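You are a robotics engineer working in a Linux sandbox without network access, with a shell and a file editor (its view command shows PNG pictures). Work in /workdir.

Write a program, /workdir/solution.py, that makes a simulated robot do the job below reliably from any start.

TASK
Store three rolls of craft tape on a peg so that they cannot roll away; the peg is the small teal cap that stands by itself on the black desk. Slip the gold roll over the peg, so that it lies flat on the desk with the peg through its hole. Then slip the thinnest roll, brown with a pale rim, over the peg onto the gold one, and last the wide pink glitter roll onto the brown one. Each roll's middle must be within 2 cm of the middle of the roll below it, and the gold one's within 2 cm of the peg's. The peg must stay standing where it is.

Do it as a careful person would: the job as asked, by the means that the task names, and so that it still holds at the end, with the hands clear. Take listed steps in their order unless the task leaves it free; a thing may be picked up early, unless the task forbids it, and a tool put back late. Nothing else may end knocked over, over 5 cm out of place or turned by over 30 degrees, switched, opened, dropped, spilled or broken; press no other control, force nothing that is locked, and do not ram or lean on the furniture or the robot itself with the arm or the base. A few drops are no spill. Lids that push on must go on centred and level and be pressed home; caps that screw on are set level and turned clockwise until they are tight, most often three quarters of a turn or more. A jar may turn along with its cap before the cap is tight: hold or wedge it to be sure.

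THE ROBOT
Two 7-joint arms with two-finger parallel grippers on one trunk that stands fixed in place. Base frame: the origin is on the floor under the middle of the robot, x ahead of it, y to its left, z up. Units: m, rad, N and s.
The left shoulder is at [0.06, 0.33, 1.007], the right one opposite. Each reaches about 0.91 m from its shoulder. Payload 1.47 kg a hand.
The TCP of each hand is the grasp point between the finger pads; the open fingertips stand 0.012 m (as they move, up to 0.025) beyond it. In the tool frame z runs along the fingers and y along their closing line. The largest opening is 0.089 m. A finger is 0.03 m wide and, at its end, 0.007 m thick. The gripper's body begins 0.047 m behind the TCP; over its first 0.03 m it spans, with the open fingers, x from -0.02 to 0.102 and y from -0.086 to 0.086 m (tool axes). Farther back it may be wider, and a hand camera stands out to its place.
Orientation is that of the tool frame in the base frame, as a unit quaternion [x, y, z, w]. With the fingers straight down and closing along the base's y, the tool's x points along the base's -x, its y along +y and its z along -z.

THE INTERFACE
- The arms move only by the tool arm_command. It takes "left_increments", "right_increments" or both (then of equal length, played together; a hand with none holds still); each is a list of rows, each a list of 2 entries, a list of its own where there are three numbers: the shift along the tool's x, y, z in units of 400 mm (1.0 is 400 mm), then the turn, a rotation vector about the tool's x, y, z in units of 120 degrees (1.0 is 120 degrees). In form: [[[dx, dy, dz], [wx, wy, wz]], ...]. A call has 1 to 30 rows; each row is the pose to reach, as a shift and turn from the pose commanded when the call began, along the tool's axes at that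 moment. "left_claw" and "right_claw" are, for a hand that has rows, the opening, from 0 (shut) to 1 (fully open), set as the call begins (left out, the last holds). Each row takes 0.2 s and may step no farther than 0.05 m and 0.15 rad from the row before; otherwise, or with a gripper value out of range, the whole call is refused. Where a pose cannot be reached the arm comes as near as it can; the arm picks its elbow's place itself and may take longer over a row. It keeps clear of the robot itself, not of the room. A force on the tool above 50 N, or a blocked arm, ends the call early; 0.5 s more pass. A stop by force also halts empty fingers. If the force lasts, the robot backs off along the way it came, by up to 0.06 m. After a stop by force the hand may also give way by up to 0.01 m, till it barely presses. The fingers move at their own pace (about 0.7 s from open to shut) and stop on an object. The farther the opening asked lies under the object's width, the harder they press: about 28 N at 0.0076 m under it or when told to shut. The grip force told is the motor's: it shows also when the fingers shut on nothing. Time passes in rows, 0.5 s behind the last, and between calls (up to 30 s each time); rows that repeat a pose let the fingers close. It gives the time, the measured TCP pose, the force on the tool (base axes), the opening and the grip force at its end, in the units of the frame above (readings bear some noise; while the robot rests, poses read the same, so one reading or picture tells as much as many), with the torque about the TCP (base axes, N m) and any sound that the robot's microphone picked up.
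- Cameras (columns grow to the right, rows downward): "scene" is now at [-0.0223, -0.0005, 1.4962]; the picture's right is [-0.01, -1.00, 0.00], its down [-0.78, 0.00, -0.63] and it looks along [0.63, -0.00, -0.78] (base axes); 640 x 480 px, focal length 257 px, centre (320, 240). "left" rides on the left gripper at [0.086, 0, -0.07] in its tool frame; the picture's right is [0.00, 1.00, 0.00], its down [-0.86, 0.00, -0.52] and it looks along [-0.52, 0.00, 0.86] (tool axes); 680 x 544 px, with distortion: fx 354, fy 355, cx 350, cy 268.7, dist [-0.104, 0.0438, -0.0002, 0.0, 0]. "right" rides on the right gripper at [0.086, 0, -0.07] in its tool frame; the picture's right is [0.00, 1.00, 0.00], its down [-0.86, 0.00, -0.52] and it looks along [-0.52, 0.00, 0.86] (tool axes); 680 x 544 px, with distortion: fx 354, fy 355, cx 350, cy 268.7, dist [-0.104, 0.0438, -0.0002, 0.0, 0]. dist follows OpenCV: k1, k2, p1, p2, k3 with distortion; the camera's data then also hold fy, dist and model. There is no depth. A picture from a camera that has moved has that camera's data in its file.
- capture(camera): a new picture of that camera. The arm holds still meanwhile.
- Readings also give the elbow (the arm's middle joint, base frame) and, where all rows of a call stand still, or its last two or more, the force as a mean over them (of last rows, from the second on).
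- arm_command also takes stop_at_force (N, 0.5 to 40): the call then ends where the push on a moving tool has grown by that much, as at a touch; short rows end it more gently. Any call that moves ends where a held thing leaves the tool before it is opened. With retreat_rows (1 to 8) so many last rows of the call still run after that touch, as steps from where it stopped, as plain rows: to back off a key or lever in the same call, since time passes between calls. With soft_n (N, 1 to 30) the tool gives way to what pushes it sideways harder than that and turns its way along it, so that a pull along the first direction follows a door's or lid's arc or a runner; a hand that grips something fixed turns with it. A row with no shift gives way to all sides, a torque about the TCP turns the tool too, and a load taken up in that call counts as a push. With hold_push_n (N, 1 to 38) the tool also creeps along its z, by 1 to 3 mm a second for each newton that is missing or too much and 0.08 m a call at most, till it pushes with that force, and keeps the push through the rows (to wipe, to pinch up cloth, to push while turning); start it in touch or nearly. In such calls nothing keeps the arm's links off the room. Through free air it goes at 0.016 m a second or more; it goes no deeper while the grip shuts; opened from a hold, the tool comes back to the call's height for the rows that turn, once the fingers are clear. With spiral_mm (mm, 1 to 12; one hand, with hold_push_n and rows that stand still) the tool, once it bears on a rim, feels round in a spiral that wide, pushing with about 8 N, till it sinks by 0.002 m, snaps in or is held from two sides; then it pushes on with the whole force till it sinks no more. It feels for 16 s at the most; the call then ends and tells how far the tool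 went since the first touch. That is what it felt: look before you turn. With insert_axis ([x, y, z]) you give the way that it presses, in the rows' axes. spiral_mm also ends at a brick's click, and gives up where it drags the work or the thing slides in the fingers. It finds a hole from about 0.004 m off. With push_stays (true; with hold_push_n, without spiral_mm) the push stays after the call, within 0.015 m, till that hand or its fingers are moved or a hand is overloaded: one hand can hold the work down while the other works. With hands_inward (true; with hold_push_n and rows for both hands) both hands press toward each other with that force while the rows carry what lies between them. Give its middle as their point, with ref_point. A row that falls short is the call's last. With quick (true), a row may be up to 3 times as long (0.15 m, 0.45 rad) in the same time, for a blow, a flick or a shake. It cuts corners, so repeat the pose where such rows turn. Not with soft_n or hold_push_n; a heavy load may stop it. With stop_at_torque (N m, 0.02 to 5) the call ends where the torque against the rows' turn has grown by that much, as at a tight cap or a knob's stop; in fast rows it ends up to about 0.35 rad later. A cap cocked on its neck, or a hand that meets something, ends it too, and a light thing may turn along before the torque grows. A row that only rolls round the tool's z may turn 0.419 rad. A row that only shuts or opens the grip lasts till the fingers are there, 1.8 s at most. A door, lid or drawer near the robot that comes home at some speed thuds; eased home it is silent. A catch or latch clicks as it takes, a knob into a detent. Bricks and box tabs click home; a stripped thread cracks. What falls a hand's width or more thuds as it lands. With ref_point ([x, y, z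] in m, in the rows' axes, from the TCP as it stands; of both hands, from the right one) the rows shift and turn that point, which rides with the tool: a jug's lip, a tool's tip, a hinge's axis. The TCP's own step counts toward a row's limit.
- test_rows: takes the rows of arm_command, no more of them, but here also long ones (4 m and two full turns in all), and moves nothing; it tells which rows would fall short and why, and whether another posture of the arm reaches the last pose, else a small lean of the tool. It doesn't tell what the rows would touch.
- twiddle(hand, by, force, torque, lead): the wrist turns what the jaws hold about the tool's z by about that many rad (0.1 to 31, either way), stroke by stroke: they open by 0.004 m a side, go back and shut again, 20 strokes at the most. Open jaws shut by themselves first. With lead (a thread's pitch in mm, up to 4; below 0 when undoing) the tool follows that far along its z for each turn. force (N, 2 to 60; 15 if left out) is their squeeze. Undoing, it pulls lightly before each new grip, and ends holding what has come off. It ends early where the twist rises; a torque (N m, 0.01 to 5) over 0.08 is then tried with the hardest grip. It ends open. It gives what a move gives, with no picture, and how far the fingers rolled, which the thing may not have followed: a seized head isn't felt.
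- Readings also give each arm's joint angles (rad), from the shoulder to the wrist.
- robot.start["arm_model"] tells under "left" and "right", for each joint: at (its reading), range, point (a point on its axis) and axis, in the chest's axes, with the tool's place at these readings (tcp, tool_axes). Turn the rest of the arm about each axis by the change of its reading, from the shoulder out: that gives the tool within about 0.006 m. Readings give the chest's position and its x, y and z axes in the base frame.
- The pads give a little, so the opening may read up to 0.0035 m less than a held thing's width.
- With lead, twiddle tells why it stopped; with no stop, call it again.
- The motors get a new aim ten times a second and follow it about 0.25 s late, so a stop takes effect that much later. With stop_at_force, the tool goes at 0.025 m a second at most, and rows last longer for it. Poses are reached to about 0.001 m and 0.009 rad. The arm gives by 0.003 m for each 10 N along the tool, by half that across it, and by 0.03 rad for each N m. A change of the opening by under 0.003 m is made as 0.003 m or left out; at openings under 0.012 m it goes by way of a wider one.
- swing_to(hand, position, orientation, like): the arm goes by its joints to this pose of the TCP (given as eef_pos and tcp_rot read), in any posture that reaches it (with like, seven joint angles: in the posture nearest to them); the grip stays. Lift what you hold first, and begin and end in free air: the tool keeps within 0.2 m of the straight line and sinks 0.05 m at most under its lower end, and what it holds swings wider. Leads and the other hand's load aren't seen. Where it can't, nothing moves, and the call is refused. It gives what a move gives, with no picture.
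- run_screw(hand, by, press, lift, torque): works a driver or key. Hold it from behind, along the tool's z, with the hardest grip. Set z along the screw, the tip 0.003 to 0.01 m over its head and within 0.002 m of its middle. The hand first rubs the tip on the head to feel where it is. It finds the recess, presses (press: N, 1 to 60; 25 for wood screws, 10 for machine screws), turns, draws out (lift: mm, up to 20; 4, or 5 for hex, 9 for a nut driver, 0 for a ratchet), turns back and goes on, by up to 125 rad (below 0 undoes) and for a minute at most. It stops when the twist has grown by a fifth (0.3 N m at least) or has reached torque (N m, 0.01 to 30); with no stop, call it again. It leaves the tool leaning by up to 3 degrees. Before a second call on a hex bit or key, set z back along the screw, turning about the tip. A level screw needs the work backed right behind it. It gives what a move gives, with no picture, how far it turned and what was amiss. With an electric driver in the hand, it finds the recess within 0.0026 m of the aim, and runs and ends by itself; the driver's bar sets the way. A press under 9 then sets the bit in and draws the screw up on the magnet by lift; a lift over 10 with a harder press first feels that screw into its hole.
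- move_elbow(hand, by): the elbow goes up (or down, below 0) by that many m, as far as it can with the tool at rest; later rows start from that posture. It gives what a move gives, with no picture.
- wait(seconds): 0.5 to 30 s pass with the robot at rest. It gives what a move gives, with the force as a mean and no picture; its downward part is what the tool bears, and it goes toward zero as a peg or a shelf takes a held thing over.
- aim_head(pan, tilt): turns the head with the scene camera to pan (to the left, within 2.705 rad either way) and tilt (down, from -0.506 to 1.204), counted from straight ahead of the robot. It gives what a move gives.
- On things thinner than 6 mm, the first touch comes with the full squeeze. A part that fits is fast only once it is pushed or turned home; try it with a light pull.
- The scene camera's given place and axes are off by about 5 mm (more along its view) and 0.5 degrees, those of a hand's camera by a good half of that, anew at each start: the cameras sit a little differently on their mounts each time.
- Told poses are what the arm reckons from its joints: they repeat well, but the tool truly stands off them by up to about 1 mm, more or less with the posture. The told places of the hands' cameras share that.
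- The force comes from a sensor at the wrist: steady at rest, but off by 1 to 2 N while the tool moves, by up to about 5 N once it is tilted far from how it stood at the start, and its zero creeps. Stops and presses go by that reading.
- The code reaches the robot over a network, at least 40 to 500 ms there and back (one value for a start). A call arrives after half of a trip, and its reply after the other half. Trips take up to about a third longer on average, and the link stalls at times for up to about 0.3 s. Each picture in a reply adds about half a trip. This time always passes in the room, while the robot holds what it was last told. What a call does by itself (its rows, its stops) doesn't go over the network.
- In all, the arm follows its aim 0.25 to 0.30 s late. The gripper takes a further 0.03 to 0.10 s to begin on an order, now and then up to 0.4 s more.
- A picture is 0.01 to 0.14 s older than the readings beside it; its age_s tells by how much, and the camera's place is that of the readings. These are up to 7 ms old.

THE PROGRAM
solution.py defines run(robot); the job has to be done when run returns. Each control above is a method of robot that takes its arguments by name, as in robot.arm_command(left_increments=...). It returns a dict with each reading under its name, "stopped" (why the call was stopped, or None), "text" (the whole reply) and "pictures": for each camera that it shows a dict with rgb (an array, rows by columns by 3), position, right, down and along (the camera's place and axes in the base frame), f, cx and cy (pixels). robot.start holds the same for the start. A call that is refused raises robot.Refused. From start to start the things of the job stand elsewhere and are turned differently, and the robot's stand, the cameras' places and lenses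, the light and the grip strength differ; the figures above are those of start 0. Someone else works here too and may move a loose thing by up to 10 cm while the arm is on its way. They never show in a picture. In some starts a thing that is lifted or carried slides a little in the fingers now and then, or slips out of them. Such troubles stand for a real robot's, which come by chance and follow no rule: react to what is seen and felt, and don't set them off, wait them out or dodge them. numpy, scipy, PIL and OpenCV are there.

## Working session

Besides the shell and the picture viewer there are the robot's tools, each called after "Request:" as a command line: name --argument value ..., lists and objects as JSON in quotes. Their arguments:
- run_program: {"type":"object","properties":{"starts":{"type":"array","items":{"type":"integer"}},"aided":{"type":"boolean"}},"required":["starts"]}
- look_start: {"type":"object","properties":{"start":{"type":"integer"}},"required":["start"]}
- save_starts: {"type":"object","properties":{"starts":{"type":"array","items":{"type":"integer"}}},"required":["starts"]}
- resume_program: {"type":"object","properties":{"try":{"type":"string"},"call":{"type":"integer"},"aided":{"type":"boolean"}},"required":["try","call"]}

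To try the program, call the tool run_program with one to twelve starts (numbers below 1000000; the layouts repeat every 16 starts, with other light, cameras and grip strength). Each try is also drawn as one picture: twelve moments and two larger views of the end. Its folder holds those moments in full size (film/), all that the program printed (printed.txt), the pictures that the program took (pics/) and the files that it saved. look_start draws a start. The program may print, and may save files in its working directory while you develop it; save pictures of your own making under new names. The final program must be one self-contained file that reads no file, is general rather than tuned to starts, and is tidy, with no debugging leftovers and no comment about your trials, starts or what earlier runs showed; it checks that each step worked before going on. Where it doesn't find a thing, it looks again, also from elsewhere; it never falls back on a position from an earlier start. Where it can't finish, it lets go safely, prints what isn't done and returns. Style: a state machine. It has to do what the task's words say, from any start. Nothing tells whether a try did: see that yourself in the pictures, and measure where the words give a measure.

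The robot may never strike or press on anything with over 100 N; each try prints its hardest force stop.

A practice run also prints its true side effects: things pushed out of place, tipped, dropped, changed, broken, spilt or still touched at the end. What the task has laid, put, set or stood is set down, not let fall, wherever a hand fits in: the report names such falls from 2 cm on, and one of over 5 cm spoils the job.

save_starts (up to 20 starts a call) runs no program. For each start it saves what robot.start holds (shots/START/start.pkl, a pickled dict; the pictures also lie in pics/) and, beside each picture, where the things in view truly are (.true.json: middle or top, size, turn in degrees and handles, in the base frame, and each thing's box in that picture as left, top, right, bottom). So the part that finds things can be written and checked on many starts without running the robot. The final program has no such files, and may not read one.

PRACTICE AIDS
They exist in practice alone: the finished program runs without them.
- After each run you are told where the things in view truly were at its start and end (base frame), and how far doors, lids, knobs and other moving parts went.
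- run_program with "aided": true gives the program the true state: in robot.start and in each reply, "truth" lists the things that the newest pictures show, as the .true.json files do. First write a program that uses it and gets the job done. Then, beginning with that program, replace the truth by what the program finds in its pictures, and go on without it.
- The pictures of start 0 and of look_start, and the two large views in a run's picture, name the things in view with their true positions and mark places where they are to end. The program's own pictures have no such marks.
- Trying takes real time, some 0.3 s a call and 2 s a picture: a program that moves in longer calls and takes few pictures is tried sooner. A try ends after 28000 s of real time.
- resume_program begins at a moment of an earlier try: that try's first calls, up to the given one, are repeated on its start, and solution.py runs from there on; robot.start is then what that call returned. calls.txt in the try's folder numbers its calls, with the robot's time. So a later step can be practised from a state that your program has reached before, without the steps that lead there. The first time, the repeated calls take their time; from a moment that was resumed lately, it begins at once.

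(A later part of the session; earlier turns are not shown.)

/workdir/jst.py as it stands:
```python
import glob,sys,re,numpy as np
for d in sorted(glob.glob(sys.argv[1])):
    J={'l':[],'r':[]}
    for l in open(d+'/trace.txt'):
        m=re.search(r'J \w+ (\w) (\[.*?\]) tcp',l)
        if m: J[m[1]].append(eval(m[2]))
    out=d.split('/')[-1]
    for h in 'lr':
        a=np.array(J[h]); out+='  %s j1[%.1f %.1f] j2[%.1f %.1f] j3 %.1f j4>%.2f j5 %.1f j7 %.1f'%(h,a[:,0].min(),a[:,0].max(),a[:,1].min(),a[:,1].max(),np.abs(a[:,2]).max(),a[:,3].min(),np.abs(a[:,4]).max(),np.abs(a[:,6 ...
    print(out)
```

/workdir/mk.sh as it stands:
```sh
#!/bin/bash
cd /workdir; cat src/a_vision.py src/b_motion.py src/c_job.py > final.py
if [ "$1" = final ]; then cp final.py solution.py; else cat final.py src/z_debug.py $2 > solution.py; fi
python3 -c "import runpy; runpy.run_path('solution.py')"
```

Request:
run_program --starts '[152,168,184,110,111,112,113,114,115,121]' --aided true

```text
start 152: the program ran to its end; ended at 178 s after 91 calls; force stops 0; side effects: none; picture: runs/018_start152/film.png
truly, at the start (base frame, m): foil washi tape middle [0.69, -0.097, 0.756], turned -70.0 degrees; desk front strip top [0.64, 0.25, 0.75], turned -90.0 degrees; lettered washi tape middle [0.533, 0.477, 0.754], turned -29.0 degrees; glitter washi tape middle [0.745, 0.203, 0.758], turned -131.0 degrees
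truly, at the end (base frame, m): foil washi tape middle [0.641, 0.0, 0.756], turned -60.0 degrees; desk front strip top [0.64, 0.25, 0.75], turned -90.0 degrees; lettered washi tape middle [0.641, -0.001, 0.767], turned -87.0 degrees; glitter washi tape middle [0.64, 0.0, 0.779], turned -150.0 degrees; box lid middle [0.885, 0.345, 0.847], turned -90.0 degrees; glue stick middle [0.64, 0.75, 0.791], turned -90.0 degrees; gift box middle [0.885, 0.345, 0.798], turned -90.0 degrees; eye patch sachet middle [0.87, -0.385, 0.754], turned -85.0 degrees
truly, parts that move: ink pad lid turns from 0 (shut) to 180 (open) degrees: 180 at the start, 180 to 180 on the way, 180 at the end; stapler arm turns from 0 (shut) to 9 (open) degrees: -0 at the start, -0 to -0 on the way, -0 at the end
The gold, brown and pink rolls are on the peg.

start 168: the program ran to its end; ended at 126 s after 94 calls; force stops 0; side effects: none; picture: runs/018_start168/film.png
truly, at the start (base frame, m): foil washi tape middle [0.69, -0.097, 0.756], turned -70.0 degrees; desk front strip top [0.64, 0.25, 0.75], turned -90.0 degrees; lettered washi tape middle [0.533, 0.477, 0.754], turned -29.0 degrees; glitter washi tape middle [0.745, 0.203, 0.758], turned -131.0 degrees; glue stick cap middle [0.64, 0.0, 0.767], turned -90.0 degrees; face mask sachet middle [0.879, -0.475, 0.751], turned -88.0 degrees
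truly, at the end (base frame, m): foil washi tape middle [0.641, 0.0, 0.756], turned -61.0 degrees; desk front strip top [0.64, 0.25, 0.75], turned -90.0 degrees; lettered washi tape middle [0.641, -0.001, 0.767], turned -76.0 degrees; glitter washi tape middle [0.64, 0.0, 0.779], turned -150.0 degrees; box lid middle [0.885, 0.345, 0.847], turned -90.0 degrees; glue stick middle [0.64, 0.75, 0.791], turned -90.0 degrees; gift box middle [0.885, 0.345, 0.798], turned -90.0 degrees; eye patch sachet middle [0.87, -0.385, 0.754], turned -85.0 degrees
The gold, brown and pink rolls are on the peg.

start 184: the program ran to its end; ended at 196 s after 125 calls; force stops 0; side effects: none; picture: runs/018_start184/film.png
truly, at the start (base frame, m): foil washi tape middle [0.69, -0.097, 0.756], turned -70.0 degrees; desk front strip top [0.64, 0.25, 0.75], turned -90.0 degrees; lettered washi tape middle [0.533, 0.477, 0.754], turned -29.0 degrees; glitter washi tape middle [0.745, 0.203, 0.758], turned -131.0 degrees
truly, at the end (base frame, m): foil washi tape middle [0.641, 0.0, 0.756], turned -61.0 degrees; desk front strip top [0.64, 0.25, 0.75], turned -90.0 degrees; lettered washi tape middle [0.641, -0.001, 0.767], turned -89.0 degrees; glitter washi tape middle [0.641, -0.001, 0.779], turned -150.0 degrees; box lid middle [0.885, 0.345, 0.847], turned -90.0 degrees; glue stick middle [0.64, 0.75, 0.791], turned -90.0 degrees; gift box middle [0.885, 0.345, 0.798], turned -90.0 degrees; eye patch sachet middle [0.87, -0.385, 0.754], turned -85.0 degrees
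truly, parts that move: ink pad lid turns from 0 (shut) to 180 (open) degrees: 180 at the start, 180 to 180 on the way, 180 at the end; stapler arm turns from 0 (shut) to 9 (open) degrees: -0 at the start, -0 to -0 on the way, -0 at the end
The gold, brown and pink rolls are on the peg.
brown/carry:Dropped; brown/carry>SET_DOWN

start 110: the program ran to its end; ended at 185 s after 109 calls; force stops 0; side effects: none; picture: runs/018_start110/film.png
truly, at the start (base frame, m): foil washi tape middle [0.626, -0.354, 0.756], turned -33.0 degrees; desk front strip top [0.69, 0.15, 0.75], turned -90.0 degrees; lettered washi tape middle [0.632, 0.289, 0.754], turned -33.0 degrees; glitter washi tape middle [0.714, 0.063, 0.758], turned -136.0 degrees; glue stick cap middle [0.69, -0.1, 0.767], turned -90.0 degrees
truly, at the end (base frame, m): foil washi tape middle [0.691, -0.101, 0.756], turned -11.0 degrees; desk front strip top [0.69, 0.15, 0.75], turned -90.0 degrees; lettered washi tape middle [0.692, -0.101, 0.767], turned -58.0 degrees; glitter washi tape middle [0.691, -0.101, 0.779], turned -149.0 degrees; glue stick middle [0.69, 0.65, 0.791], turned -90.0 degrees; glue stick cap middle [0.691, -0.101, 0.767], turned -92.0 degrees
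truly, parts that move: ink pad lid turns from 0 (shut) to 180 (open) degrees: 180 at the start, 180 to 180 on the way, 180 at the end
The gold, brown and pink rolls are on the peg.
brown/carry:Dropped

start 111: the program ran to its end; ended at 133 s after 102 calls; force stops 0; side effects: none; picture: runs/018_start111/film.png
truly, at the start (base frame, m): foil washi tape middle [0.777, -0.416, 0.756], turned -174.0 degrees; desk front strip top [0.74, 0.2, 0.75], turned -90.0 degrees; lettered washi tape middle [0.669, 0.088, 0.754], turned -60.0 degrees; glitter washi tape middle [0.649, -0.02, 0.758], turned 62.0 degrees; glue stick cap middle [0.74, -0.05, 0.767], turned -90.0 degrees
truly, at the end (base frame, m): foil washi tape middle [0.74, -0.049, 0.756], turned -145.0 degrees; desk front strip top [0.74, 0.2, 0.75], turned -90.0 degrees; lettered washi tape middle [0.741, -0.05, 0.767], turned -63.0 degrees; glitter washi tape middle [0.74, -0.05, 0.779], turned 62.0 degrees; glue stick middle [0.74, 0.7, 0.791], turned -90.0 degrees
The gold, brown and pink rolls are on the peg.
brown/reach>CHOOSE; brown/approach>CHOOSE

start 112: the program ran to its end; ended at 131 s after 92 calls; force stops 0; side effects: none; picture: runs/018_start112/film.png
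truly, at the start (base frame, m): foil washi tape middle [0.796, -0.257, 0.756], turned 73.0 degrees; desk front strip top [0.69, 0.2, 0.75], turned -90.0 degrees; lettered washi tape middle [0.794, 0.432, 0.754], turned -53.0 degrees; glitter washi tape middle [0.731, 0.157, 0.758], turned -2.0 degrees
truly, at the end (base frame, m): foil washi tape middle [0.69, -0.05, 0.756], turned 90.0 degrees; desk front strip top [0.69, 0.2, 0.75], turned -90.0 degrees; lettered washi tape middle [0.69, -0.051, 0.767], turned -92.0 degrees; glitter washi tape middle [0.691, -0.05, 0.779], turned -19.0 degrees; glue stick middle [0.69, 0.7, 0.791], turned -90.0 degrees
truly, parts that move: ink pad lid turns from 0 (shut) to 180 (open) degrees: 180 at the start, 180 to 180 on the way, 180 at the end; stapler arm turns from 0 (shut) to 9 (open) degrees: -0 at the start, -0 to -0 on the way, -0 at the end; punch button slides from 0 (shut) to 6 (open) mm: -0 at the start, -0 to -0 on the way, -0 at the end
The gold, brown and pink rolls are on the peg.

start 113: the program ran to its end; ended at 184 s after 122 calls; force stops 0; side effects: none; picture: runs/018_start113/film.png
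truly, at the start (base frame, m): foil washi tape middle [0.629, -0.401, 0.756], turned 2.0 degrees; desk front strip top [0.69, 0.2, 0.75], turned -90.0 degrees; lettered washi tape middle [0.772, 0.359, 0.754], turned 64.0 degrees; glitter washi tape middle [0.758, 0.012, 0.758], turned -133.0 degrees; glue stick cap middle [0.69, -0.05, 0.767], turned -90.0 degrees
truly, at the end (base frame, m): foil washi tape middle [0.691, -0.05, 0.756], turned 25.0 degrees; desk front strip top [0.69, 0.2, 0.75], turned -90.0 degrees; lettered washi tape middle [0.691, -0.05, 0.767], turned 29.0 degrees; glitter washi tape middle [0.69, -0.05, 0.779], turned -134.0 degrees; glue stick middle [0.69, 0.7, 0.791], turned -90.0 degrees
truly, parts that move: stapler arm turns from 0 (shut) to 9 (open) degrees: -0 at the start, -0 to -0 on the way, -0 at the end; ink pad lid turns from 0 (shut) to 180 (open) degrees: 180 at the start, 180 to 180 on the way, 180 at the end
The gold, brown and pink rolls are on the peg.
gold /reach>CHOOSE; gold /approach>CHOOSE; brown/carry:Dropped

start 114: the program ran to its end; ended at 159 s after 114 calls; force stops 0; side effects: none; picture: runs/018_start114/film.png
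truly, at the start (base frame, m): foil washi tape middle [0.716, -0.294, 0.756], turned 171.0 degrees; desk front strip top [0.74, 0.15, 0.75], turned -90.0 degrees; lettered washi tape middle [0.702, 0.299, 0.754], turned -92.0 degrees; glitter washi tape middle [0.832, 0.028, 0.758], turned 177.0 degrees; glue stick cap middle [0.74, -0.1, 0.767], turned -90.0 degrees
truly, at the end (base frame, m): foil washi tape middle [0.741, -0.1, 0.756], turned -170.0 degrees; desk front strip top [0.74, 0.15, 0.75], turned -90.0 degrees; lettered washi tape middle [0.741, -0.101, 0.767], turned -121.0 degrees; glitter washi tape middle [0.74, -0.1, 0.779], turned 159.0 degrees; glue stick middle [0.74, 0.65, 0.791], turned -90.0 degrees
truly, parts that move: ink pad lid turns from 0 (shut) to 180 (open) degrees: 180 at the start, 180 to 180 on the way, 180 at the end; stapler arm turns from 0 (shut) to 9 (open) degrees: -0 at the start, -0 to -0 on the way, -0 at the end; punch button slides from 0 (shut) to 6 (open) mm: -0 at the start, -0 to -0 on the way, -0 at the end
The gold, brown and pink rolls are on the peg.
brown/carry:Dropped; pink /reach>CHOOSE; pink /approach>CHOOSE

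start 115: the program ran to its end; ended at 129 s after 93 calls; force stops 0; side effects: none; picture: runs/018_start115/film.png
truly, at the start (base frame, m): foil washi tape middle [0.593, -0.383, 0.756], turned -125.0 degrees; desk front strip top [0.64, 0.2, 0.75], turned -90.0 degrees; lettered washi tape middle [0.617, 0.025, 0.754], turned -42.0 degrees; glitter washi tape middle [0.53, 0.147, 0.758], turned -77.0 degrees; glue stick cap middle [0.64, -0.05, 0.767], turned -90.0 degrees
truly, at the end (base frame, m): foil washi tape middle [0.641, -0.05, 0.756], turned -93.0 degrees; desk front strip top [0.64, 0.2, 0.75], turned -90.0 degrees; lettered washi tape middle [0.641, -0.051, 0.767], turned -46.0 degrees; glitter washi tape middle [0.641, -0.05, 0.779], turned -90.0 degrees; glue stick middle [0.64, 0.7, 0.791], turned -90.0 degrees; box lid middle [0.885, 0.295, 0.847], turned -90.0 degrees; eye patch sachet middle [0.87, -0.435, 0.754], turned -85.0 degrees
The gold, brown and pink rolls are on the peg.

start 121: the program ran to its end; ended at 138 s after 93 calls; force stops 0; side effects: none; picture: runs/018_start121/film.png
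truly, at the start (base frame, m): foil washi tape middle [0.542, -0.125, 0.756], turned 94.0 degrees; desk front strip top [0.64, 0.2, 0.75], turned -90.0 degrees; lettered washi tape middle [0.567, 0.364, 0.754], turned -121.0 degrees; glitter washi tape middle [0.625, 0.294, 0.758], turned 91.0 degrees; box lid middle [0.885, 0.295, 0.847], turned -90.0 degrees; glue stick cap middle [0.64, -0.05, 0.767], turned -90.0 degrees; gift box middle [0.885, 0.295, 0.798], turned -90.0 degrees; glue stick middle [0.64, 0.7, 0.791], turned -90.0 degrees
truly, at the end (base frame, m): foil washi tape middle [0.641, -0.05, 0.756], turned 96.0 degrees; desk front strip top [0.64, 0.2, 0.75], turned -90.0 degrees; lettered washi tape middle [0.64, -0.051, 0.767], turned -157.0 degrees; glitter washi tape middle [0.64, -0.05, 0.779], turned 61.0 degrees; glue stick middle [0.64, 0.7, 0.791], turned -90.0 degrees; box lid middle [0.885, 0.295, 0.847], turned -90.0 degrees; eye patch sachet middle [0.87, -0.435, 0.754], turned -85.0 degrees
truly, parts that move: ink pad lid turns from 0 (shut) to 180 (open) degrees: 180 at the start, 180 to 180 on the way, 180 at the end; stapler arm turns from 0 (shut) to 9 (open) degrees: -0 at the start, -0 to -0 on the way, -0 at the end
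The gold, brown and pink rolls are on the peg.
```

```bash
cd /workdir && python3 jst.py 'runs/018*'; for s in 184 110; do echo == $s; grep -vE " J |  pic " runs/018_start$s/trace.txt | awk '/choose brown/{f=1} /choose pink/{f=0} f' | cut -c1-150 | grep -v "locate peg (" | head -60; done
```

```text
018_start110  l j1[-0.3 1.4] j2[-0.5 1.2] j3 1.0 j4>1.44 j5 0.7 j7 0.9  r j1[-0.6 1.1] j2[-0.5 0.8] j3 1.0 j4>1.90 j5 0.6 j7 1.4
018_start111  l j1[-0.1 1.1] j2[-0.5 1.1] j3 0.8 j4>1.36 j5 0.3 j7 0.9  r j1[-0.4 0.9] j2[-0.5 0.9] j3 0.9 j4>1.62 j5 0.5 j7 1.2
018_start112  l j1[-0.3 1.3] j2[-0.4 0.9] j3 0.9 j4>1.63 j5 0.3 j7 0.9  r j1[-0.5 1.1] j2[-0.5 0.9] j3 0.9 j4>1.71 j5 0.6 j7 1.4
018_start113  l j1[-0.8 1.3] j2[-0.5 0.9] j3 0.9 j4>1.62 j5 0.5 j7 0.9  r j1[-0.5 1.0] j2[-0.5 1.0] j3 0.9 j4>1.49 j5 0.7 j7 1.4
018_start114  l j1[-0.1 1.1] j2[-0.5 1.2] j3 0.8 j4>1.10 j5 0.5 j7 0.9  r j1[-0.5 0.9] j2[-0.5 0.9] j3 0.9 j4>1.71 j5 0.6 j7 1.2
018_start115  l j1[-0.3 1.4] j2[-0.5 0.9] j3 0.9 j4>1.83 j5 0.3 j7 0.9  r j1[-0.6 1.2] j2[-0.5 0.8] j3 1.0 j4>1.99 j5 0.8 j7 1.5
018_start121  l j1[-0.4 1.4] j2[-0.5 0.9] j3 0.9 j4>1.84 j5 1.0 j7 0.9  r j1[-0.5 1.2] j2[-0.5 0.7] j3 1.0 j4>1.99 j5 0.9 j7 1.6
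018_start152  l j1[-0.4 1.4] j2[-0.4 0.8] j3 1.0 j4>1.91 j5 0.3 j7 1.0  r j1[-0.4 1.1] j2[-0.5 0.8] j3 1.0 j4>1.89 j5 0.9 j7 1.6
018_start168  l j1[-0.4 1.4] j2[-0.5 0.8] j3 1.0 j4>1.90 j5 0.2 j7 1.0  r j1[-0.4 1.0] j2[-0.5 0.8] j3 1.0 j4>1.88 j5 1.0 j7 1.6
018_start184  l j1[-0.4 1.4] j2[-0.5 0.8] j3 1.0 j4>1.91 j5 0.2 j7 0.9  r j1[-0.5 1.1] j2[-0.5 0.8] j3 1.0 j4>1.88 j5 0.9 j7 1.5
== 184
  55.6 choose brown [('unnam', [0.534, 0.472]), ('unnam', [0.749, 0.197])] peg [0.64   0.0012 0.7854]
  59.8    left pick [0.424 0.291 0.785 0.06  0.282] put [ 0.    -0.516  0.785  0.06   0.442]
  59.8 calibrate brown [('unnam', [0.534, 0.472]), ('unnam', [0.749, 0.197])] peg [0.64   0.0012 0.7854]
  70.7 choose brown [('unnam', [0.534, 0.472]), ('unnam', [0.749, 0.197])] peg [6.397e-01 2.000e-04 7.854e-01]
  70.7    left pick [0.424 0.291 0.785 0.06  0.282] put [ 0.    -0.517  0.785  0.06   0.443]
  70.7 approach brown [('unnam', [0.534, 0.472]), ('unnam', [0.749, 0.197])] peg [6.397e-01 2.000e-04 7.854e-01]
  74.1 reach brown [('brown', [0.533, 0.477]), ('unnam', [0.749, 0.197])] peg [6.397e-01 2.000e-04 7.854e-01]
  77.1     locate brown roll ([-0.7, 0.0, 0.3], 1.0, 0.02)
  84.3     locate brown roll ([0.1, -0.1, 0.3], 1.0, 0.02)
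  84.3 grasp brown [('brown', [0.532, 0.477]), ('unnam', [0.749, 0.197])] peg [6.397e-01 2.000e-04 7.854e-01]
  86.5     locate brown roll ([0.2, 0.4, 0.4], 1.0, 0.05)
  86.5 carry brown [('unnam', [0.749, 0.197])] peg [6.397e-01 2.000e-04 7.854e-01]
  93.3 STOP stopped in row 20 (left hand): the held thing left the tool; the commanded pose is now the
  93.3 brown/carry:Dropped
  93.3 lost brown [('unnam', [0.749, 0.197])] peg [6.397e-01 2.000e-04 7.854e-01]
  98.5 choose brown [('unnam', [0.749, 0.205]), ('brown', [0.58, 0.105])] peg [6.397e-01 2.000e-04 7.854e-01]
  98.5    left pick [ 0.    -0.408  0.785  0.06   0.349] put [ 0.    -0.517  0.785  0.06   0.443]
  98.5 approach brown [('unnam', [0.749, 0.205]), ('brown', [0.58, 0.105])] peg [6.397e-01 2.000e-04 7.854e-01]
 100.6 reach brown [('unnam', [0.749, 0.205]), ('brown', [0.58, 0.105])] peg [6.397e-01 2.000e-04 7.854e-01]
 102.9     locate brown roll ([-0.7, 0.3, 0.4], 1.0, 0.02)
 110.1     locate brown roll ([0.2, 0.2, 0.2], 1.0, 0.01)
 110.1 grasp brown [('unnam', [0.749, 0.205]), ('brown', [0.579, 0.105])] peg [6.397e-01 2.000e-04 7.854e-01]
 112.3     locate brown roll ([-0.5, -0.0, 0.2], 0.88, 0.15)
 112.3 carry brown [('unnam', [0.749, 0.205])] peg [6.397e-01 2.000e-04 7.854e-01]
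 116.4     locate brown roll ([-0.7, 0.6, -5.4], 0.89, 0.13)
 116.4 brown/carry>SET_DOWN
 116.4 set_down brown [('unnam', [0.749, 0.205])] peg [6.397e-01 2.000e-04 7.854e-01]
 124.4 choose brown [('unnam', [0.749, 0.205]), ('brown', [0.58, 0.09])] peg [6.397e-01 2.000e-04 7.854e-01]
 124.4    left pick [ 0.    -0.432  0.785  0.06   0.355] put [ 0.    -0.517  0.785  0.06   0.443]
 124.4 approach brown [('unnam', [0.749, 0.205]), ('brown', [0.58, 0.09])] peg [6.397e-01 2.000e-04 7.854e-01]
 129.1 reach brown [('unnam', [0.749, 0.205]), ('brown', [0.579, 0.09])] peg [6.397e-01 2.000e-04 7.854e-01]
 132.2     locate brown roll ([-0.1, 0.4, 0.3], 1.0, 0.03)
 139.4     locate brown roll ([-0.3, 0.0, 0.4], 1.0, 0.02)
 140.9 grasp brown [('unnam', [0.749, 0.205]), ('brown', [0.578, 0.091])] peg [6.397e-01 2.000e-04 7.854e-01]
 143.1     locate brown roll ([0.1, -0.1, 0.2], 0.88, 0.15)
 143.1 carry brown [('unnam', [0.749, 0.205])] peg [6.397e-01 2.000e-04 7.854e-01]
 147.0     locate brown roll ([-1.8, -0.0, -2.8], 0.88, 0.13)
 149.4 align brown [('unnam', [0.749, 0.205])] peg [6.395e-01 1.000e-04 7.854e-01]
 149.4     locate brown roll ([0.7, 0.5, -0.4], 0.86, 0.14)
 151.0     locate brown roll ([0.2, -0.1, 0.2], 0.88, 0.14)
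 151.0    sag 3.0 here [ 6.407e-01 -2.000e-04  7.946e-01]
 151.0 brown align err [0. 0.] tilt 1
 151.0 lower brown [('unnam', [0.749, 0.205])] peg [6.400e-01 1.000e-04 7.854e-01]
 156.1 check brown [('unnam', [0.749, 0.205])] peg [6.400e-01 1.000e-04 7.854e-01]
 159.3     locate brown roll ([0.8, -0.8, 0.3], 0.9, 0.06)
== 110
  65.8 choose brown [('unnam', [0.628, 0.288]), ('unnam', [0.722, 0.064])] peg [ 0.6893 -0.1003  0.7853]
  70.6    left pick [ 0.    -0.074  0.785  0.06   0.351] put [ 0.    -0.6    0.785  0.06   0.536]
  70.6 calibrate brown [('unnam', [0.628, 0.288]), ('unnam', [0.722, 0.064])] peg [ 0.6893 -0.1003  0.7853]
  81.9 choose brown [('unnam', [0.628, 0.288]), ('unnam', [0.722, 0.064])] peg [ 0.6895 -0.1007  0.7853]
  81.9    left pick [ 0.    -0.074  0.785  0.06   0.351] put [ 0.    -0.6    0.785  0.06   0.537]
  81.9 approach brown [('unnam', [0.628, 0.288]), ('unnam', [0.722, 0.064])] peg [ 0.6895 -0.1007  0.7853]
  85.1 reach brown [('brown', [0.631, 0.288]), ('unnam', [0.722, 0.064])] peg [ 0.6895 -0.1007  0.7853]
  87.8     locate brown roll ([-0.2, -0.2, -0.0], 1.0, 0.01)
  95.7     locate brown roll ([0.5, -0.3, -0.1], 1.0, 0.01)
  95.7 grasp brown [('brown', [0.631, 0.288]), ('unnam', [0.722, 0.064])] peg [ 0.6895 -0.1007  0.7853]
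  98.5     locate brown roll ([0.4, -1.4, 0.9], 0.88, 0.14)
  98.5 carry brown [('unnam', [0.722, 0.064])] peg [ 0.6895 -0.1007  0.7853]
 104.3 STOP stopped in row 12 (left hand): the held thing left the tool; the commanded pose is now the
 104.3 brown/carry:Dropped
 104.3 lost brown [('unnam', [0.722, 0.064])] peg [ 0.6895 -0.1007  0.7853]
 109.6 choose brown [('pink ', [0.712, 0.063]), ('brown', [0.633, 0.09])] peg [ 0.6895 -0.1007  0.7853]
 109.6    left pick [ 0.    -0.397  0.785  0.06   0.401] put [ 0.    -0.6    0.785  0.06   0.537]
 109.6 approach brown [('pink ', [0.712, 0.063]), ('brown', [0.633, 0.09])] peg [ 0.6895 -0.1007  0.7853]
 112.3 reach brown [('pink ', [0.712, 0.063]), ('brown', [0.633, 0.09])] peg [ 0.6895 -0.1007  0.7853]
 114.9     locate brown roll ([0.0, 0.0, 0.1], 1.0, 0.02)
 123.0     locate brown roll ([0.2, -0.3, 0.3], 1.0, 0.01)
 123.0 grasp brown [('pink ', [0.712, 0.063]), ('brown', [0.634, 0.089])] peg [ 0.6895 -0.1007  0.7853]
 125.5     locate brown roll ([-0.6, -1.1, 1.1], 1.0, 0.08)
 125.5 carry brown [('pink ', [0.712, 0.063])] peg [ 0.6895 -0.1007  0.7853]
 130.8     locate brown roll ([-0.4, 0.3, -0.7], 1.0, 0.07)
 133.5 align brown [('pink ', [0.712, 0.063])] peg [ 0.6895 -0.1008  0.7853]
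 133.5     locate brown roll ([0.2, -0.3, 0.2], 1.0, 0.07)
 135.4     locate brown roll ([0.3, -0.6, 0.5], 1.0, 0.07)
 135.4    sag -0.0 here [ 0.691  -0.0998  0.7919]
 135.4 brown align err [0. 1.] tilt 0
 135.4 lower brown [('pink ', [0.712, 0.063])] peg [ 0.6899 -0.1016  0.7853]
 141.4 check brown [('pink ', [0.712, 0.063])] peg [ 0.6899 -0.1016  0.7853]
 144.8     locate brown roll ([0.4, 0.1, 0.1], 1.0, 0.0)
```

```bash
cd /workdir && ./mk.sh final && wc -l solution.py && awk 'length>100{print FILENAME": "FNR}' solution.py; python3 -m pyflakes solution.py 2>&1 | head; python3 - <<'E'
import re,ast
t=open('/workdir/solution.py').read()
tree=ast.parse(t)
names=set()
for n in ast.walk(tree):
    if isinstance(n,(ast.FunctionDef,ast.ClassDef)): names.add(n.name)
    if isinstance(n,ast.Name) and isinstance(n.ctx,ast.Store): names.add(n.id)
    if isinstance(n,ast.Attribute) and isinstance(n.ctx,ast.Store): names.add(n.attr)
    if isinstance(n,ast.alias): names.add(n.asname or n.name)
    if isinstance(n,ast.arg): names.add(n.arg)
print([n for n in sorted(names) if len(re.findall(r'\b'+n+r'\b',t))<2])
E
```

```text
1071 solution.py
python3.13: No module named pyflakes
['align', 'approach', 'back_off', 'calibrate', 'carry', 'check', 'choose', 'grasp', 'lost', 'set_down', 'survey', 'unhook']
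```

Request:
run_program --starts '[2000,2001,2002,2003,2004,2005,2006,2007,2008,2009,2010,2011]' --aided false

```text
start 2000: the program ran to its end; ended at 193 s after 132 calls; force stops 0; side effects: none; picture: runs/019_start2000/film.png
truly, at the start (base frame, m): foil washi tape middle [0.796, -0.257, 0.756], turned 73.0 degrees; desk front strip top [0.69, 0.2, 0.75], turned -90.0 degrees; glitter washi tape middle [0.731, 0.157, 0.758], turned -2.0 degrees
truly, at the end (base frame, m): foil washi tape middle [0.691, -0.05, 0.756], turned 84.0 degrees; desk front strip top [0.69, 0.2, 0.75], turned -90.0 degrees; lettered washi tape middle [0.691, -0.052, 0.767], turned -115.0 degrees; glitter washi tape middle [0.69, -0.051, 0.779], turned -25.0 degrees; glue stick middle [0.69, 0.7, 0.791], turned -90.0 degrees
truly, parts that move: stapler arm turns from 0 (shut) to 9 (open) degrees: -0 at the start, -0 to -0 on the way, -0 at the end; ink pad lid turns from 0 (shut) to 180 (open) degrees: 180 at the start, 180 to 180 on the way, 180 at the end
The gold, brown and pink rolls are on the peg.

start 2001: the program ran to its end; ended at 154 s after 117 calls; force stops 0; side effects: none; picture: runs/019_start2001/film.png
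truly, at the start (base frame, m): foil washi tape middle [0.629, -0.401, 0.756], turned 2.0 degrees; desk front strip top [0.69, 0.2, 0.75], turned -90.0 degrees; lettered washi tape middle [0.772, 0.359, 0.754], turned 64.0 degrees; glitter washi tape middle [0.758, 0.012, 0.758], turned -133.0 degrees; glue stick cap middle [0.69, -0.05, 0.767], turned -90.0 degrees
truly, at the end (base frame, m): foil washi tape middle [0.689, -0.05, 0.756], turned 17.0 degrees; desk front strip top [0.69, 0.2, 0.75], turned -90.0 degrees; lettered washi tape middle [0.69, -0.05, 0.767], turned 31.0 degrees; glitter washi tape middle [0.691, -0.05, 0.779], turned -130.0 degrees; glue stick middle [0.69, 0.7, 0.791], turned -90.0 degrees
truly, parts that move: ink pad lid turns from 0 (shut) to 180 (open) degrees: 180 at the start, 180 to 180 on the way, 180 at the end; stapler arm turns from 0 (shut) to 9 (open) degrees: -0 at the start, -0 to -0 on the way, -0 at the end
The gold, brown and pink rolls are on the peg.

start 2002: the program ran to its end; ended at 167 s after 123 calls; force stops 0; side effects: none; picture: runs/019_start2002/film.png
truly, at the start (base frame, m): foil washi tape middle [0.716, -0.294, 0.756], turned 171.0 degrees; desk front strip top [0.74, 0.15, 0.75], turned -90.0 degrees; lettered washi tape middle [0.702, 0.299, 0.754], turned -92.0 degrees; glitter washi tape middle [0.832, 0.028, 0.758], turned 177.0 degrees; glue stick cap middle [0.74, -0.1, 0.767], turned -90.0 degrees
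truly, at the end (base frame, m): foil washi tape middle [0.741, -0.101, 0.756], turned -174.0 degrees; desk front strip top [0.74, 0.15, 0.75], turned -90.0 degrees; lettered washi tape middle [0.742, -0.102, 0.767], turned -122.0 degrees; glitter washi tape middle [0.74, -0.101, 0.779], turned 177.0 degrees; glue stick middle [0.74, 0.65, 0.791], turned -90.0 degrees
truly, parts that move: ink pad lid turns from 0 (shut) to 180 (open) degrees: 180 at the start, 180 to 180 on the way, 180 at the end; stapler arm turns from 0 (shut) to 9 (open) degrees: -0 at the start, -0 to -0 on the way, -0 at the end
The gold, brown and pink rolls are on the peg.

start 2003: the program ran to its end; ended at 186 s after 97 calls; force stops 0; side effects: none; picture: runs/019_start2003/film.png
truly, at the start (base frame, m): foil washi tape middle [0.593, -0.383, 0.756], turned -125.0 degrees; desk front strip top [0.64, 0.2, 0.75], turned -90.0 degrees; lettered washi tape middle [0.617, 0.025, 0.754], turned -42.0 degrees; glitter washi tape middle [0.53, 0.147, 0.758], turned -77.0 degrees; glue stick cap middle [0.64, -0.05, 0.767], turned -90.0 degrees
truly, at the end (base frame, m): foil washi tape middle [0.642, -0.05, 0.756], turned -94.0 degrees; desk front strip top [0.64, 0.2, 0.75], turned -90.0 degrees; lettered washi tape middle [0.641, -0.05, 0.767], turned -34.0 degrees; glitter washi tape middle [0.64, -0.05, 0.779], turned -90.0 degrees; glue stick middle [0.64, 0.7, 0.791], turned -90.0 degrees; box lid middle [0.885, 0.295, 0.847], turned -90.0 degrees; eye patch sachet middle [0.87, -0.435, 0.754], turned -85.0 degrees
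The gold, brown and pink rolls are on the peg.

start 2004: the program ran to its end; ended at 137 s after 92 calls; force stops 0; side effects: none; picture: runs/019_start2004/film.png
truly, at the start (base frame, m): foil washi tape middle [0.651, -0.422, 0.756], turned -132.0 degrees; desk front strip top [0.69, 0.15, 0.75], turned -90.0 degrees; lettered washi tape middle [0.727, 0.122, 0.754], turned 132.0 degrees; glitter washi tape middle [0.587, -0.109, 0.758], turned -112.0 degrees; glue stick cap middle [0.69, -0.1, 0.767], turned -90.0 degrees
truly, at the end (base frame, m): foil washi tape middle [0.691, -0.099, 0.756], turned -103.0 degrees; desk front strip top [0.69, 0.15, 0.75], turned -90.0 degrees; lettered washi tape middle [0.692, -0.1, 0.767], turned 115.0 degrees; glitter washi tape middle [0.69, -0.1, 0.779], turned -114.0 degrees; glue stick middle [0.69, 0.65, 0.791], turned -90.0 degrees; glue stick cap middle [0.69, -0.1, 0.767], turned -90.0 degrees
truly, parts that move: ink pad lid turns from 0 (shut) to 180 (open) degrees: 180 at the start, 180 to 180 on the way, 180 at the end
The gold, brown and pink rolls are on the peg.

start 2005: the program ran to its end; ended at 142 s after 106 calls; force stops 0; side effects: none; picture: runs/019_start2005/film.png
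truly, at the start (base frame, m): foil washi tape middle [0.654, -0.22, 0.756], turned 65.0 degrees; desk front strip top [0.74, 0.2, 0.75], turned -90.0 degrees; lettered washi tape middle [0.774, 0.33, 0.754], turned 92.0 degrees; glitter washi tape middle [0.659, 0.258, 0.758], turned -124.0 degrees; glue stick cap middle [0.74, -0.05, 0.767], turned -90.0 degrees
truly, at the end (base frame, m): foil washi tape middle [0.741, -0.05, 0.756], turned 77.0 degrees; desk front strip top [0.74, 0.2, 0.75], turned -90.0 degrees; lettered washi tape middle [0.74, -0.051, 0.767], turned 13.0 degrees; glitter washi tape middle [0.74, -0.05, 0.779], turned -147.0 degrees
truly, parts that move: ink pad lid turns from 0 (shut) to 180 (open) degrees: 180 at the start, 180 to 180 on the way, 180 at the end
The gold, brown and pink rolls are on the peg.

start 2006: the program ran to its end; ended at 149 s after 94 calls; force stops 0; side effects: none; picture: runs/019_start2006/film.png
truly, at the start (base frame, m): foil washi tape middle [0.8, -0.01, 0.756], turned -4.0 degrees; desk front strip top [0.74, 0.2, 0.75], turned -90.0 degrees; lettered washi tape middle [0.724, 0.104, 0.754], turned -144.0 degrees; glitter washi tape middle [0.861, -0.105, 0.758], turned -167.0 degrees; glue stick cap middle [0.74, -0.05, 0.767], turned -90.0 degrees
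truly, at the end (base frame, m): foil washi tape middle [0.741, -0.05, 0.756], turned -5.0 degrees; desk front strip top [0.74, 0.2, 0.75], turned -90.0 degrees; lettered washi tape middle [0.741, -0.05, 0.767], turned -154.0 degrees; glitter washi tape middle [0.741, -0.05, 0.779], turned -160.0 degrees
The gold, brown and pink rolls are on the peg.

start 2007: the program ran to its end; ended at 139 s after 94 calls; force stops 0; side effects: none; picture: runs/019_start2007/film.png
truly, at the start (base frame, m): foil washi tape middle [0.58, -0.373, 0.756], turned -145.0 degrees; desk front strip top [0.69, 0.25, 0.75], turned -90.0 degrees; lettered washi tape middle [0.641, 0.173, 0.754], turned -137.0 degrees; glitter washi tape middle [0.794, 0.011, 0.758], turned 102.0 degrees; glue stick cap middle [0.69, 0.0, 0.767], turned -90.0 degrees; box lid middle [0.935, 0.345, 0.847], turned -90.0 degrees; torn sticker middle [0.895, 0.222, 0.75], turned -78.0 degrees; gift box middle [0.935, 0.345, 0.798], turned -90.0 degrees; blossom note pack middle [0.917, 0.119, 0.751], turned -90.0 degrees; reading sticker middle [0.918, 0.044, 0.75], turned -90.0 degrees; coffee sticker middle [0.977, 0.12, 0.751], turned -90.0 degrees; ink pad middle [0.94, 0.464, 0.757], turned 0.0 degrees
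truly, at the end (base frame, m): foil washi tape middle [0.691, 0.0, 0.756], turned -112.0 degrees; desk front strip top [0.69, 0.25, 0.75], turned -90.0 degrees; lettered washi tape middle [0.691, 0.0, 0.767], turned -149.0 degrees; glitter washi tape middle [0.691, 0.001, 0.779], turned 99.0 degrees
The gold, brown and pink rolls are on the peg.

start 2008: the program ran to its end; ended at 152 s after 99 calls; force stops 0; side effects: none; picture: runs/019_start2008/film.png
truly, at the start (base frame, m): foil washi tape middle [0.69, -0.097, 0.756], turned -70.0 degrees; desk front strip top [0.64, 0.25, 0.75], turned -90.0 degrees; lettered washi tape middle [0.533, 0.477, 0.754], turned -29.0 degrees; glitter washi tape middle [0.745, 0.203, 0.758], turned -131.0 degrees
truly, at the end (base frame, m): foil washi tape middle [0.641, 0.001, 0.756], turned -63.0 degrees; desk front strip top [0.64, 0.25, 0.75], turned -90.0 degrees; lettered washi tape middle [0.641, -0.001, 0.767], turned -86.0 degrees; glitter washi tape middle [0.641, -0.001, 0.779], turned -150.0 degrees; box lid middle [0.885, 0.345, 0.847], turned -90.0 degrees; glue stick middle [0.64, 0.75, 0.791], turned -90.0 degrees; gift box middle [0.885, 0.345, 0.798], turned -90.0 degrees; eye patch sachet middle [0.87, -0.385, 0.754], turned -85.0 degrees
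truly, parts that move: ink pad lid turns from 0 (shut) to 180 (open) degrees: 180 at the start, 180 to 180 on the way, 180 at the end; stapler arm turns from 0 (shut) to 9 (open) degrees: -0 at the start, -0 to -0 on the way, -0 at the end
The gold, brown and pink rolls are on the peg.

start 2009: the program ran to its end; ended at 234 s after 130 calls; force stops 0; side effects: none; picture: runs/019_start2009/film.png
truly, at the start (base frame, m): foil washi tape middle [0.542, -0.125, 0.756], turned 94.0 degrees; desk front strip top [0.64, 0.2, 0.75], turned -90.0 degrees; lettered washi tape middle [0.567, 0.364, 0.754], turned -121.0 degrees; glitter washi tape middle [0.625, 0.294, 0.758], turned 91.0 degrees; glue stick cap middle [0.64, -0.05, 0.767], turned -90.0 degrees
truly, at the end (base frame, m): foil washi tape middle [0.641, -0.05, 0.756], turned 95.0 degrees; desk front strip top [0.64, 0.2, 0.75], turned -90.0 degrees; lettered washi tape middle [0.642, -0.052, 0.767], turned -157.0 degrees; glitter washi tape middle [0.642, -0.051, 0.779], turned 57.0 degrees; glue stick middle [0.64, 0.7, 0.791], turned -90.0 degrees; box lid middle [0.885, 0.295, 0.847], turned -90.0 degrees; eye patch sachet middle [0.87, -0.435, 0.754], turned -85.0 degrees
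truly, parts that move: stapler arm turns from 0 (shut) to 9 (open) degrees: -0 at the start, -0 to -0 on the way, -0 at the end; ink pad lid turns from 0 (shut) to 180 (open) degrees: 180 at the start, 180 to 180 on the way, 180 at the end
The gold, brown and pink rolls are on the peg.

start 2010: the program ran to its end; ended at 146 s after 101 calls; force stops 0; side effects: none; picture: runs/019_start2010/film.png
truly, at the start (base frame, m): foil washi tape middle [0.644, -0.435, 0.756], turned 73.0 degrees; desk front strip top [0.69, 0.2, 0.75], turned -90.0 degrees; lettered washi tape middle [0.587, 0.43, 0.754], turned 149.0 degrees; glitter washi tape middle [0.718, 0.262, 0.758], turned -56.0 degrees; glue stick cap middle [0.69, -0.05, 0.767], turned -90.0 degrees
truly, at the end (base frame, m): foil washi tape middle [0.69, -0.05, 0.756], turned 117.0 degrees; desk front strip top [0.69, 0.2, 0.75], turned -90.0 degrees; lettered washi tape middle [0.691, -0.051, 0.767], turned 107.0 degrees; glitter washi tape middle [0.69, -0.049, 0.779], turned -81.0 degrees; glue stick middle [0.69, 0.7, 0.791], turned -90.0 degrees
truly, parts that move: ink pad lid turns from 0 (shut) to 180 (open) degrees: 180 at the start, 180 to 180 on the way, 180 at the end
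The gold, brown and pink rolls are on the peg.

start 2011: the program ran to its end; ended at 143 s after 103 calls; force stops 0; side effects: none; picture: runs/019_start2011/film.png
truly, at the start (base frame, m): foil washi tape middle [0.715, -0.187, 0.756], turned 55.0 degrees; desk front strip top [0.74, 0.25, 0.75], turned -90.0 degrees; lettered washi tape middle [0.788, 0.07, 0.754], turned -6.0 degrees; glitter washi tape middle [0.86, 0.241, 0.758], turned -33.0 degrees; glue stick cap middle [0.74, 0.0, 0.767], turned -90.0 degrees
truly, at the end (base frame, m): foil washi tape middle [0.74, 0.0, 0.756], turned 68.0 degrees; desk front strip top [0.74, 0.25, 0.75], turned -90.0 degrees; lettered washi tape middle [0.741, -0.001, 0.767], turned -12.0 degrees; glitter washi tape middle [0.741, 0.0, 0.779], turned -53.0 degrees
truly, parts that move: ink pad lid turns from 0 (shut) to 180 (open) degrees: 180 at the start, 180 to 180 on the way, 180 at the end
The gold, brown and pink rolls are on the peg.
```

View /workdir/runs/019_start2009/film.png

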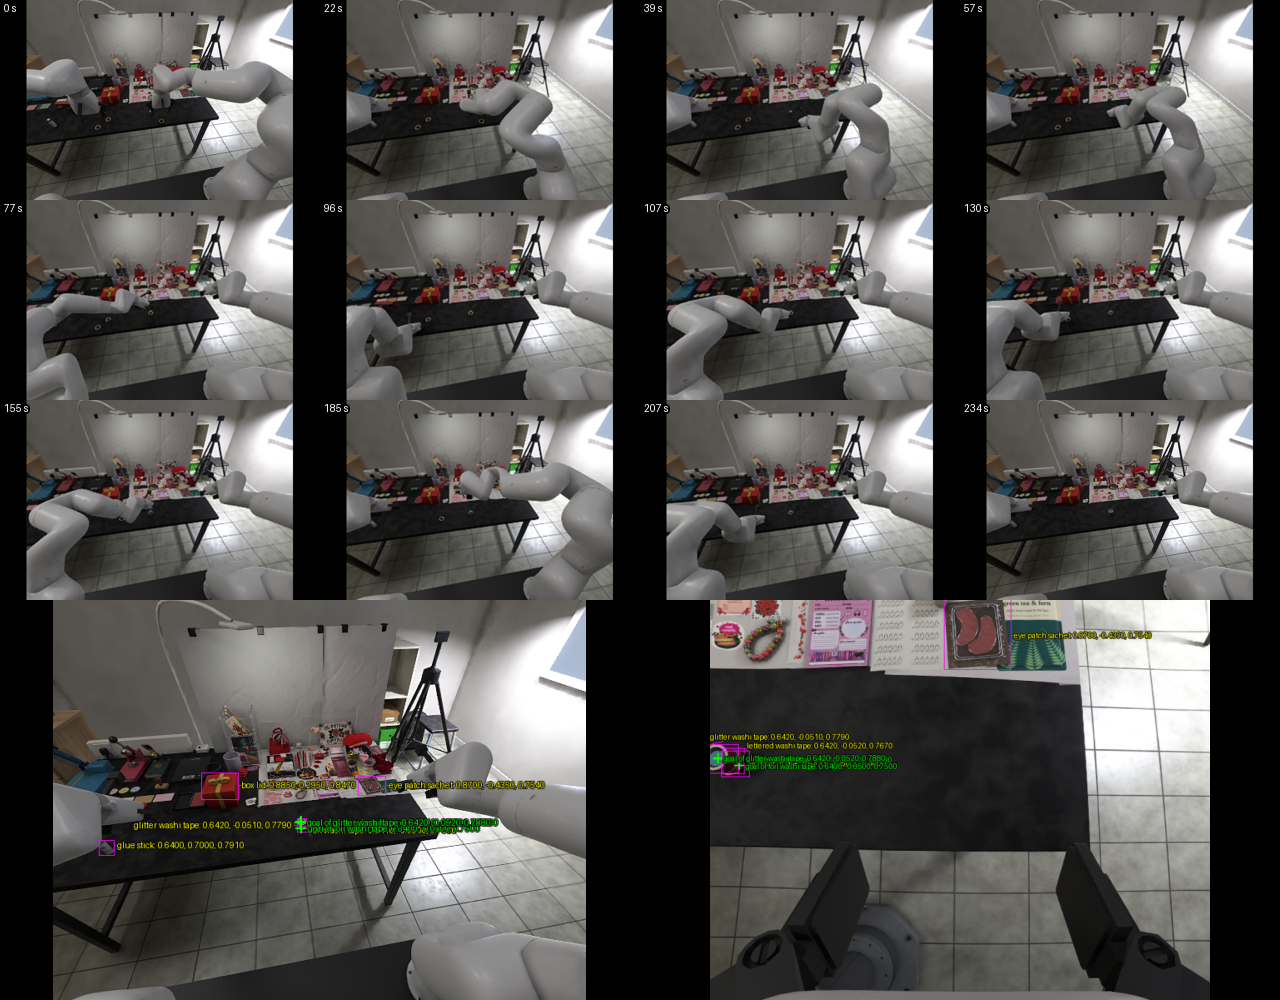

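```bash
cd /workdir && ls runs/019_start2009 runs/019_start2009/film; cut -c1-160 runs/019_start2009/calls.txt | sed -n '1,6p;60,100p'; grep -c "left the tool" runs/019*/calls.txt
```

```text
runs/019_start2009:
calls.txt
film
film.png
pics
printed.txt
solution.py

runs/019_start2009/film:
00_0s.png
01_22s.png
02_39s.png
03_57s.png
04_77s.png
05_96s.png
06_107s.png
07_130s.png
08_155s.png
09_185s.png
10_207s.png
11_234s.png
1 4.4 s swing_to
2 8.8 s swing_to
3 9.2 s capture
4 10.7 s capture
5 13.6 s swing_to
6 16.1 s swing_to
60 112.1 s arm_command
61 112.5 s capture
62 114.1 s arm_command
63 114.5 s capture
64 118.1 s arm_command
65 119.8 s arm_command
66 122.0 s arm_command
67 123.3 s arm_command
68 123.7 s capture
69 125.6 s arm_command
70 127.7 s swing_to
71 128.1 s capture
72 130.3 s arm_command
73 130.7 s capture
74 132.3 s arm_command
75 136.8 s arm_command
76 138.2 s arm_command
77 138.6 s capture
78 140.7 s arm_command
79 141.1 s capture
80 143.3 s arm_command
81 146.1 s arm_command
82 147.8 s arm_command
83 149.8 s arm_command
84 151.5 s arm_command
85 151.9 s capture
86 154.8 s swing_to
87 156.1 s arm_command
88 156.5 s capture
89 158.5 s arm_command
90 159.8 s arm_command
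91 160.2 s capture
92 162.4 s swing_to
93 164.0 s arm_command
94 167.5 s arm_command
95 169.5 s arm_command
96 171.2 s arm_command
97 173.6 s arm_command
98 175.7 s swing_to
99 177.4 s arm_command
100 177.8 s capture
runs/019_start2000/calls.txt:0
runs/019_start2001/calls.txt:0
runs/019_start2002/calls.txt:0
runs/019_start2003/calls.txt:0
runs/019_start2004/calls.txt:0
runs/019_start2005/calls.txt:0
runs/019_start2006/calls.txt:0
runs/019_start2007/calls.txt:0
runs/019_start2008/calls.txt:0
runs/019_start2009/calls.txt:0
runs/019_start2010/calls.txt:0
runs/019_start2011/calls.txt:0
```

```bash
cd /workdir && cat grid.py; ls runs/019_start2009/pics | grep png | tr '\n' ' '; python3 grid.py pics/a.png 6 0.36 - $(ls runs/019_start2009/pics/*.png | tail -24)
```

```text
import sys,cv2,numpy as np
# usage: grid.py out cols scale crop(x0,y0,x1,y1 or -) files...
out,cols,sc,crop=sys.argv[1],int(sys.argv[2]),float(sys.argv[3]),sys.argv[4]
ims=[]
for f in sys.argv[5:]:
    im=cv2.imread(f)
    if im.shape[:2]!=(544,680): im=cv2.resize(im,(680,544))
    if crop!='-':
        x0,y0,x1,y1=map(int,crop.split(',')); im=im[y0:y1,x0:x1]
    im=cv2.resize(im,None,fx=sc,fy=sc,interpolation=cv2.INTER_AREA if sc<1 else cv2.INTER_CUBIC)
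    p=f.split('/'); cv2.putText(im,p[1][-9:]+' '+p[-1][:-4],(2,14),0,0.45,(0,255,0)); ims.append(im)
while len(ims)%cols: ims.append(np.zeros_like(ims[0]))
cv2.imwrite(out,np.vstack([np.hstack(ims[i:i+cols]) for i in range(0,len(ims),cols)]))
000_left.png 000_right.png 000_scene.png 004_left.png 005_right.png 010_right.png 013_right.png 015_right.png 018_right.png 020_right.png 025_right.png 027_right.png 031_right.png 033_right.png 036_right.png 043_right.png 049_left.png 052_left.png 054_left.png 057_left.png 059_left.png 065_left.png 067_left.png 073_left.png 075_left.png 077_left.png 080_left.png 086_left.png 089_left.png 092_left.png 097_left.png 099_left.png 106_left.png 110_left.png 113_left.png 124_left.png 129_right.png 134_left.png 136_left.png 141_left.png 143_left.png 146_left.png 149_left.png 151_left.png 156_left.png 
```

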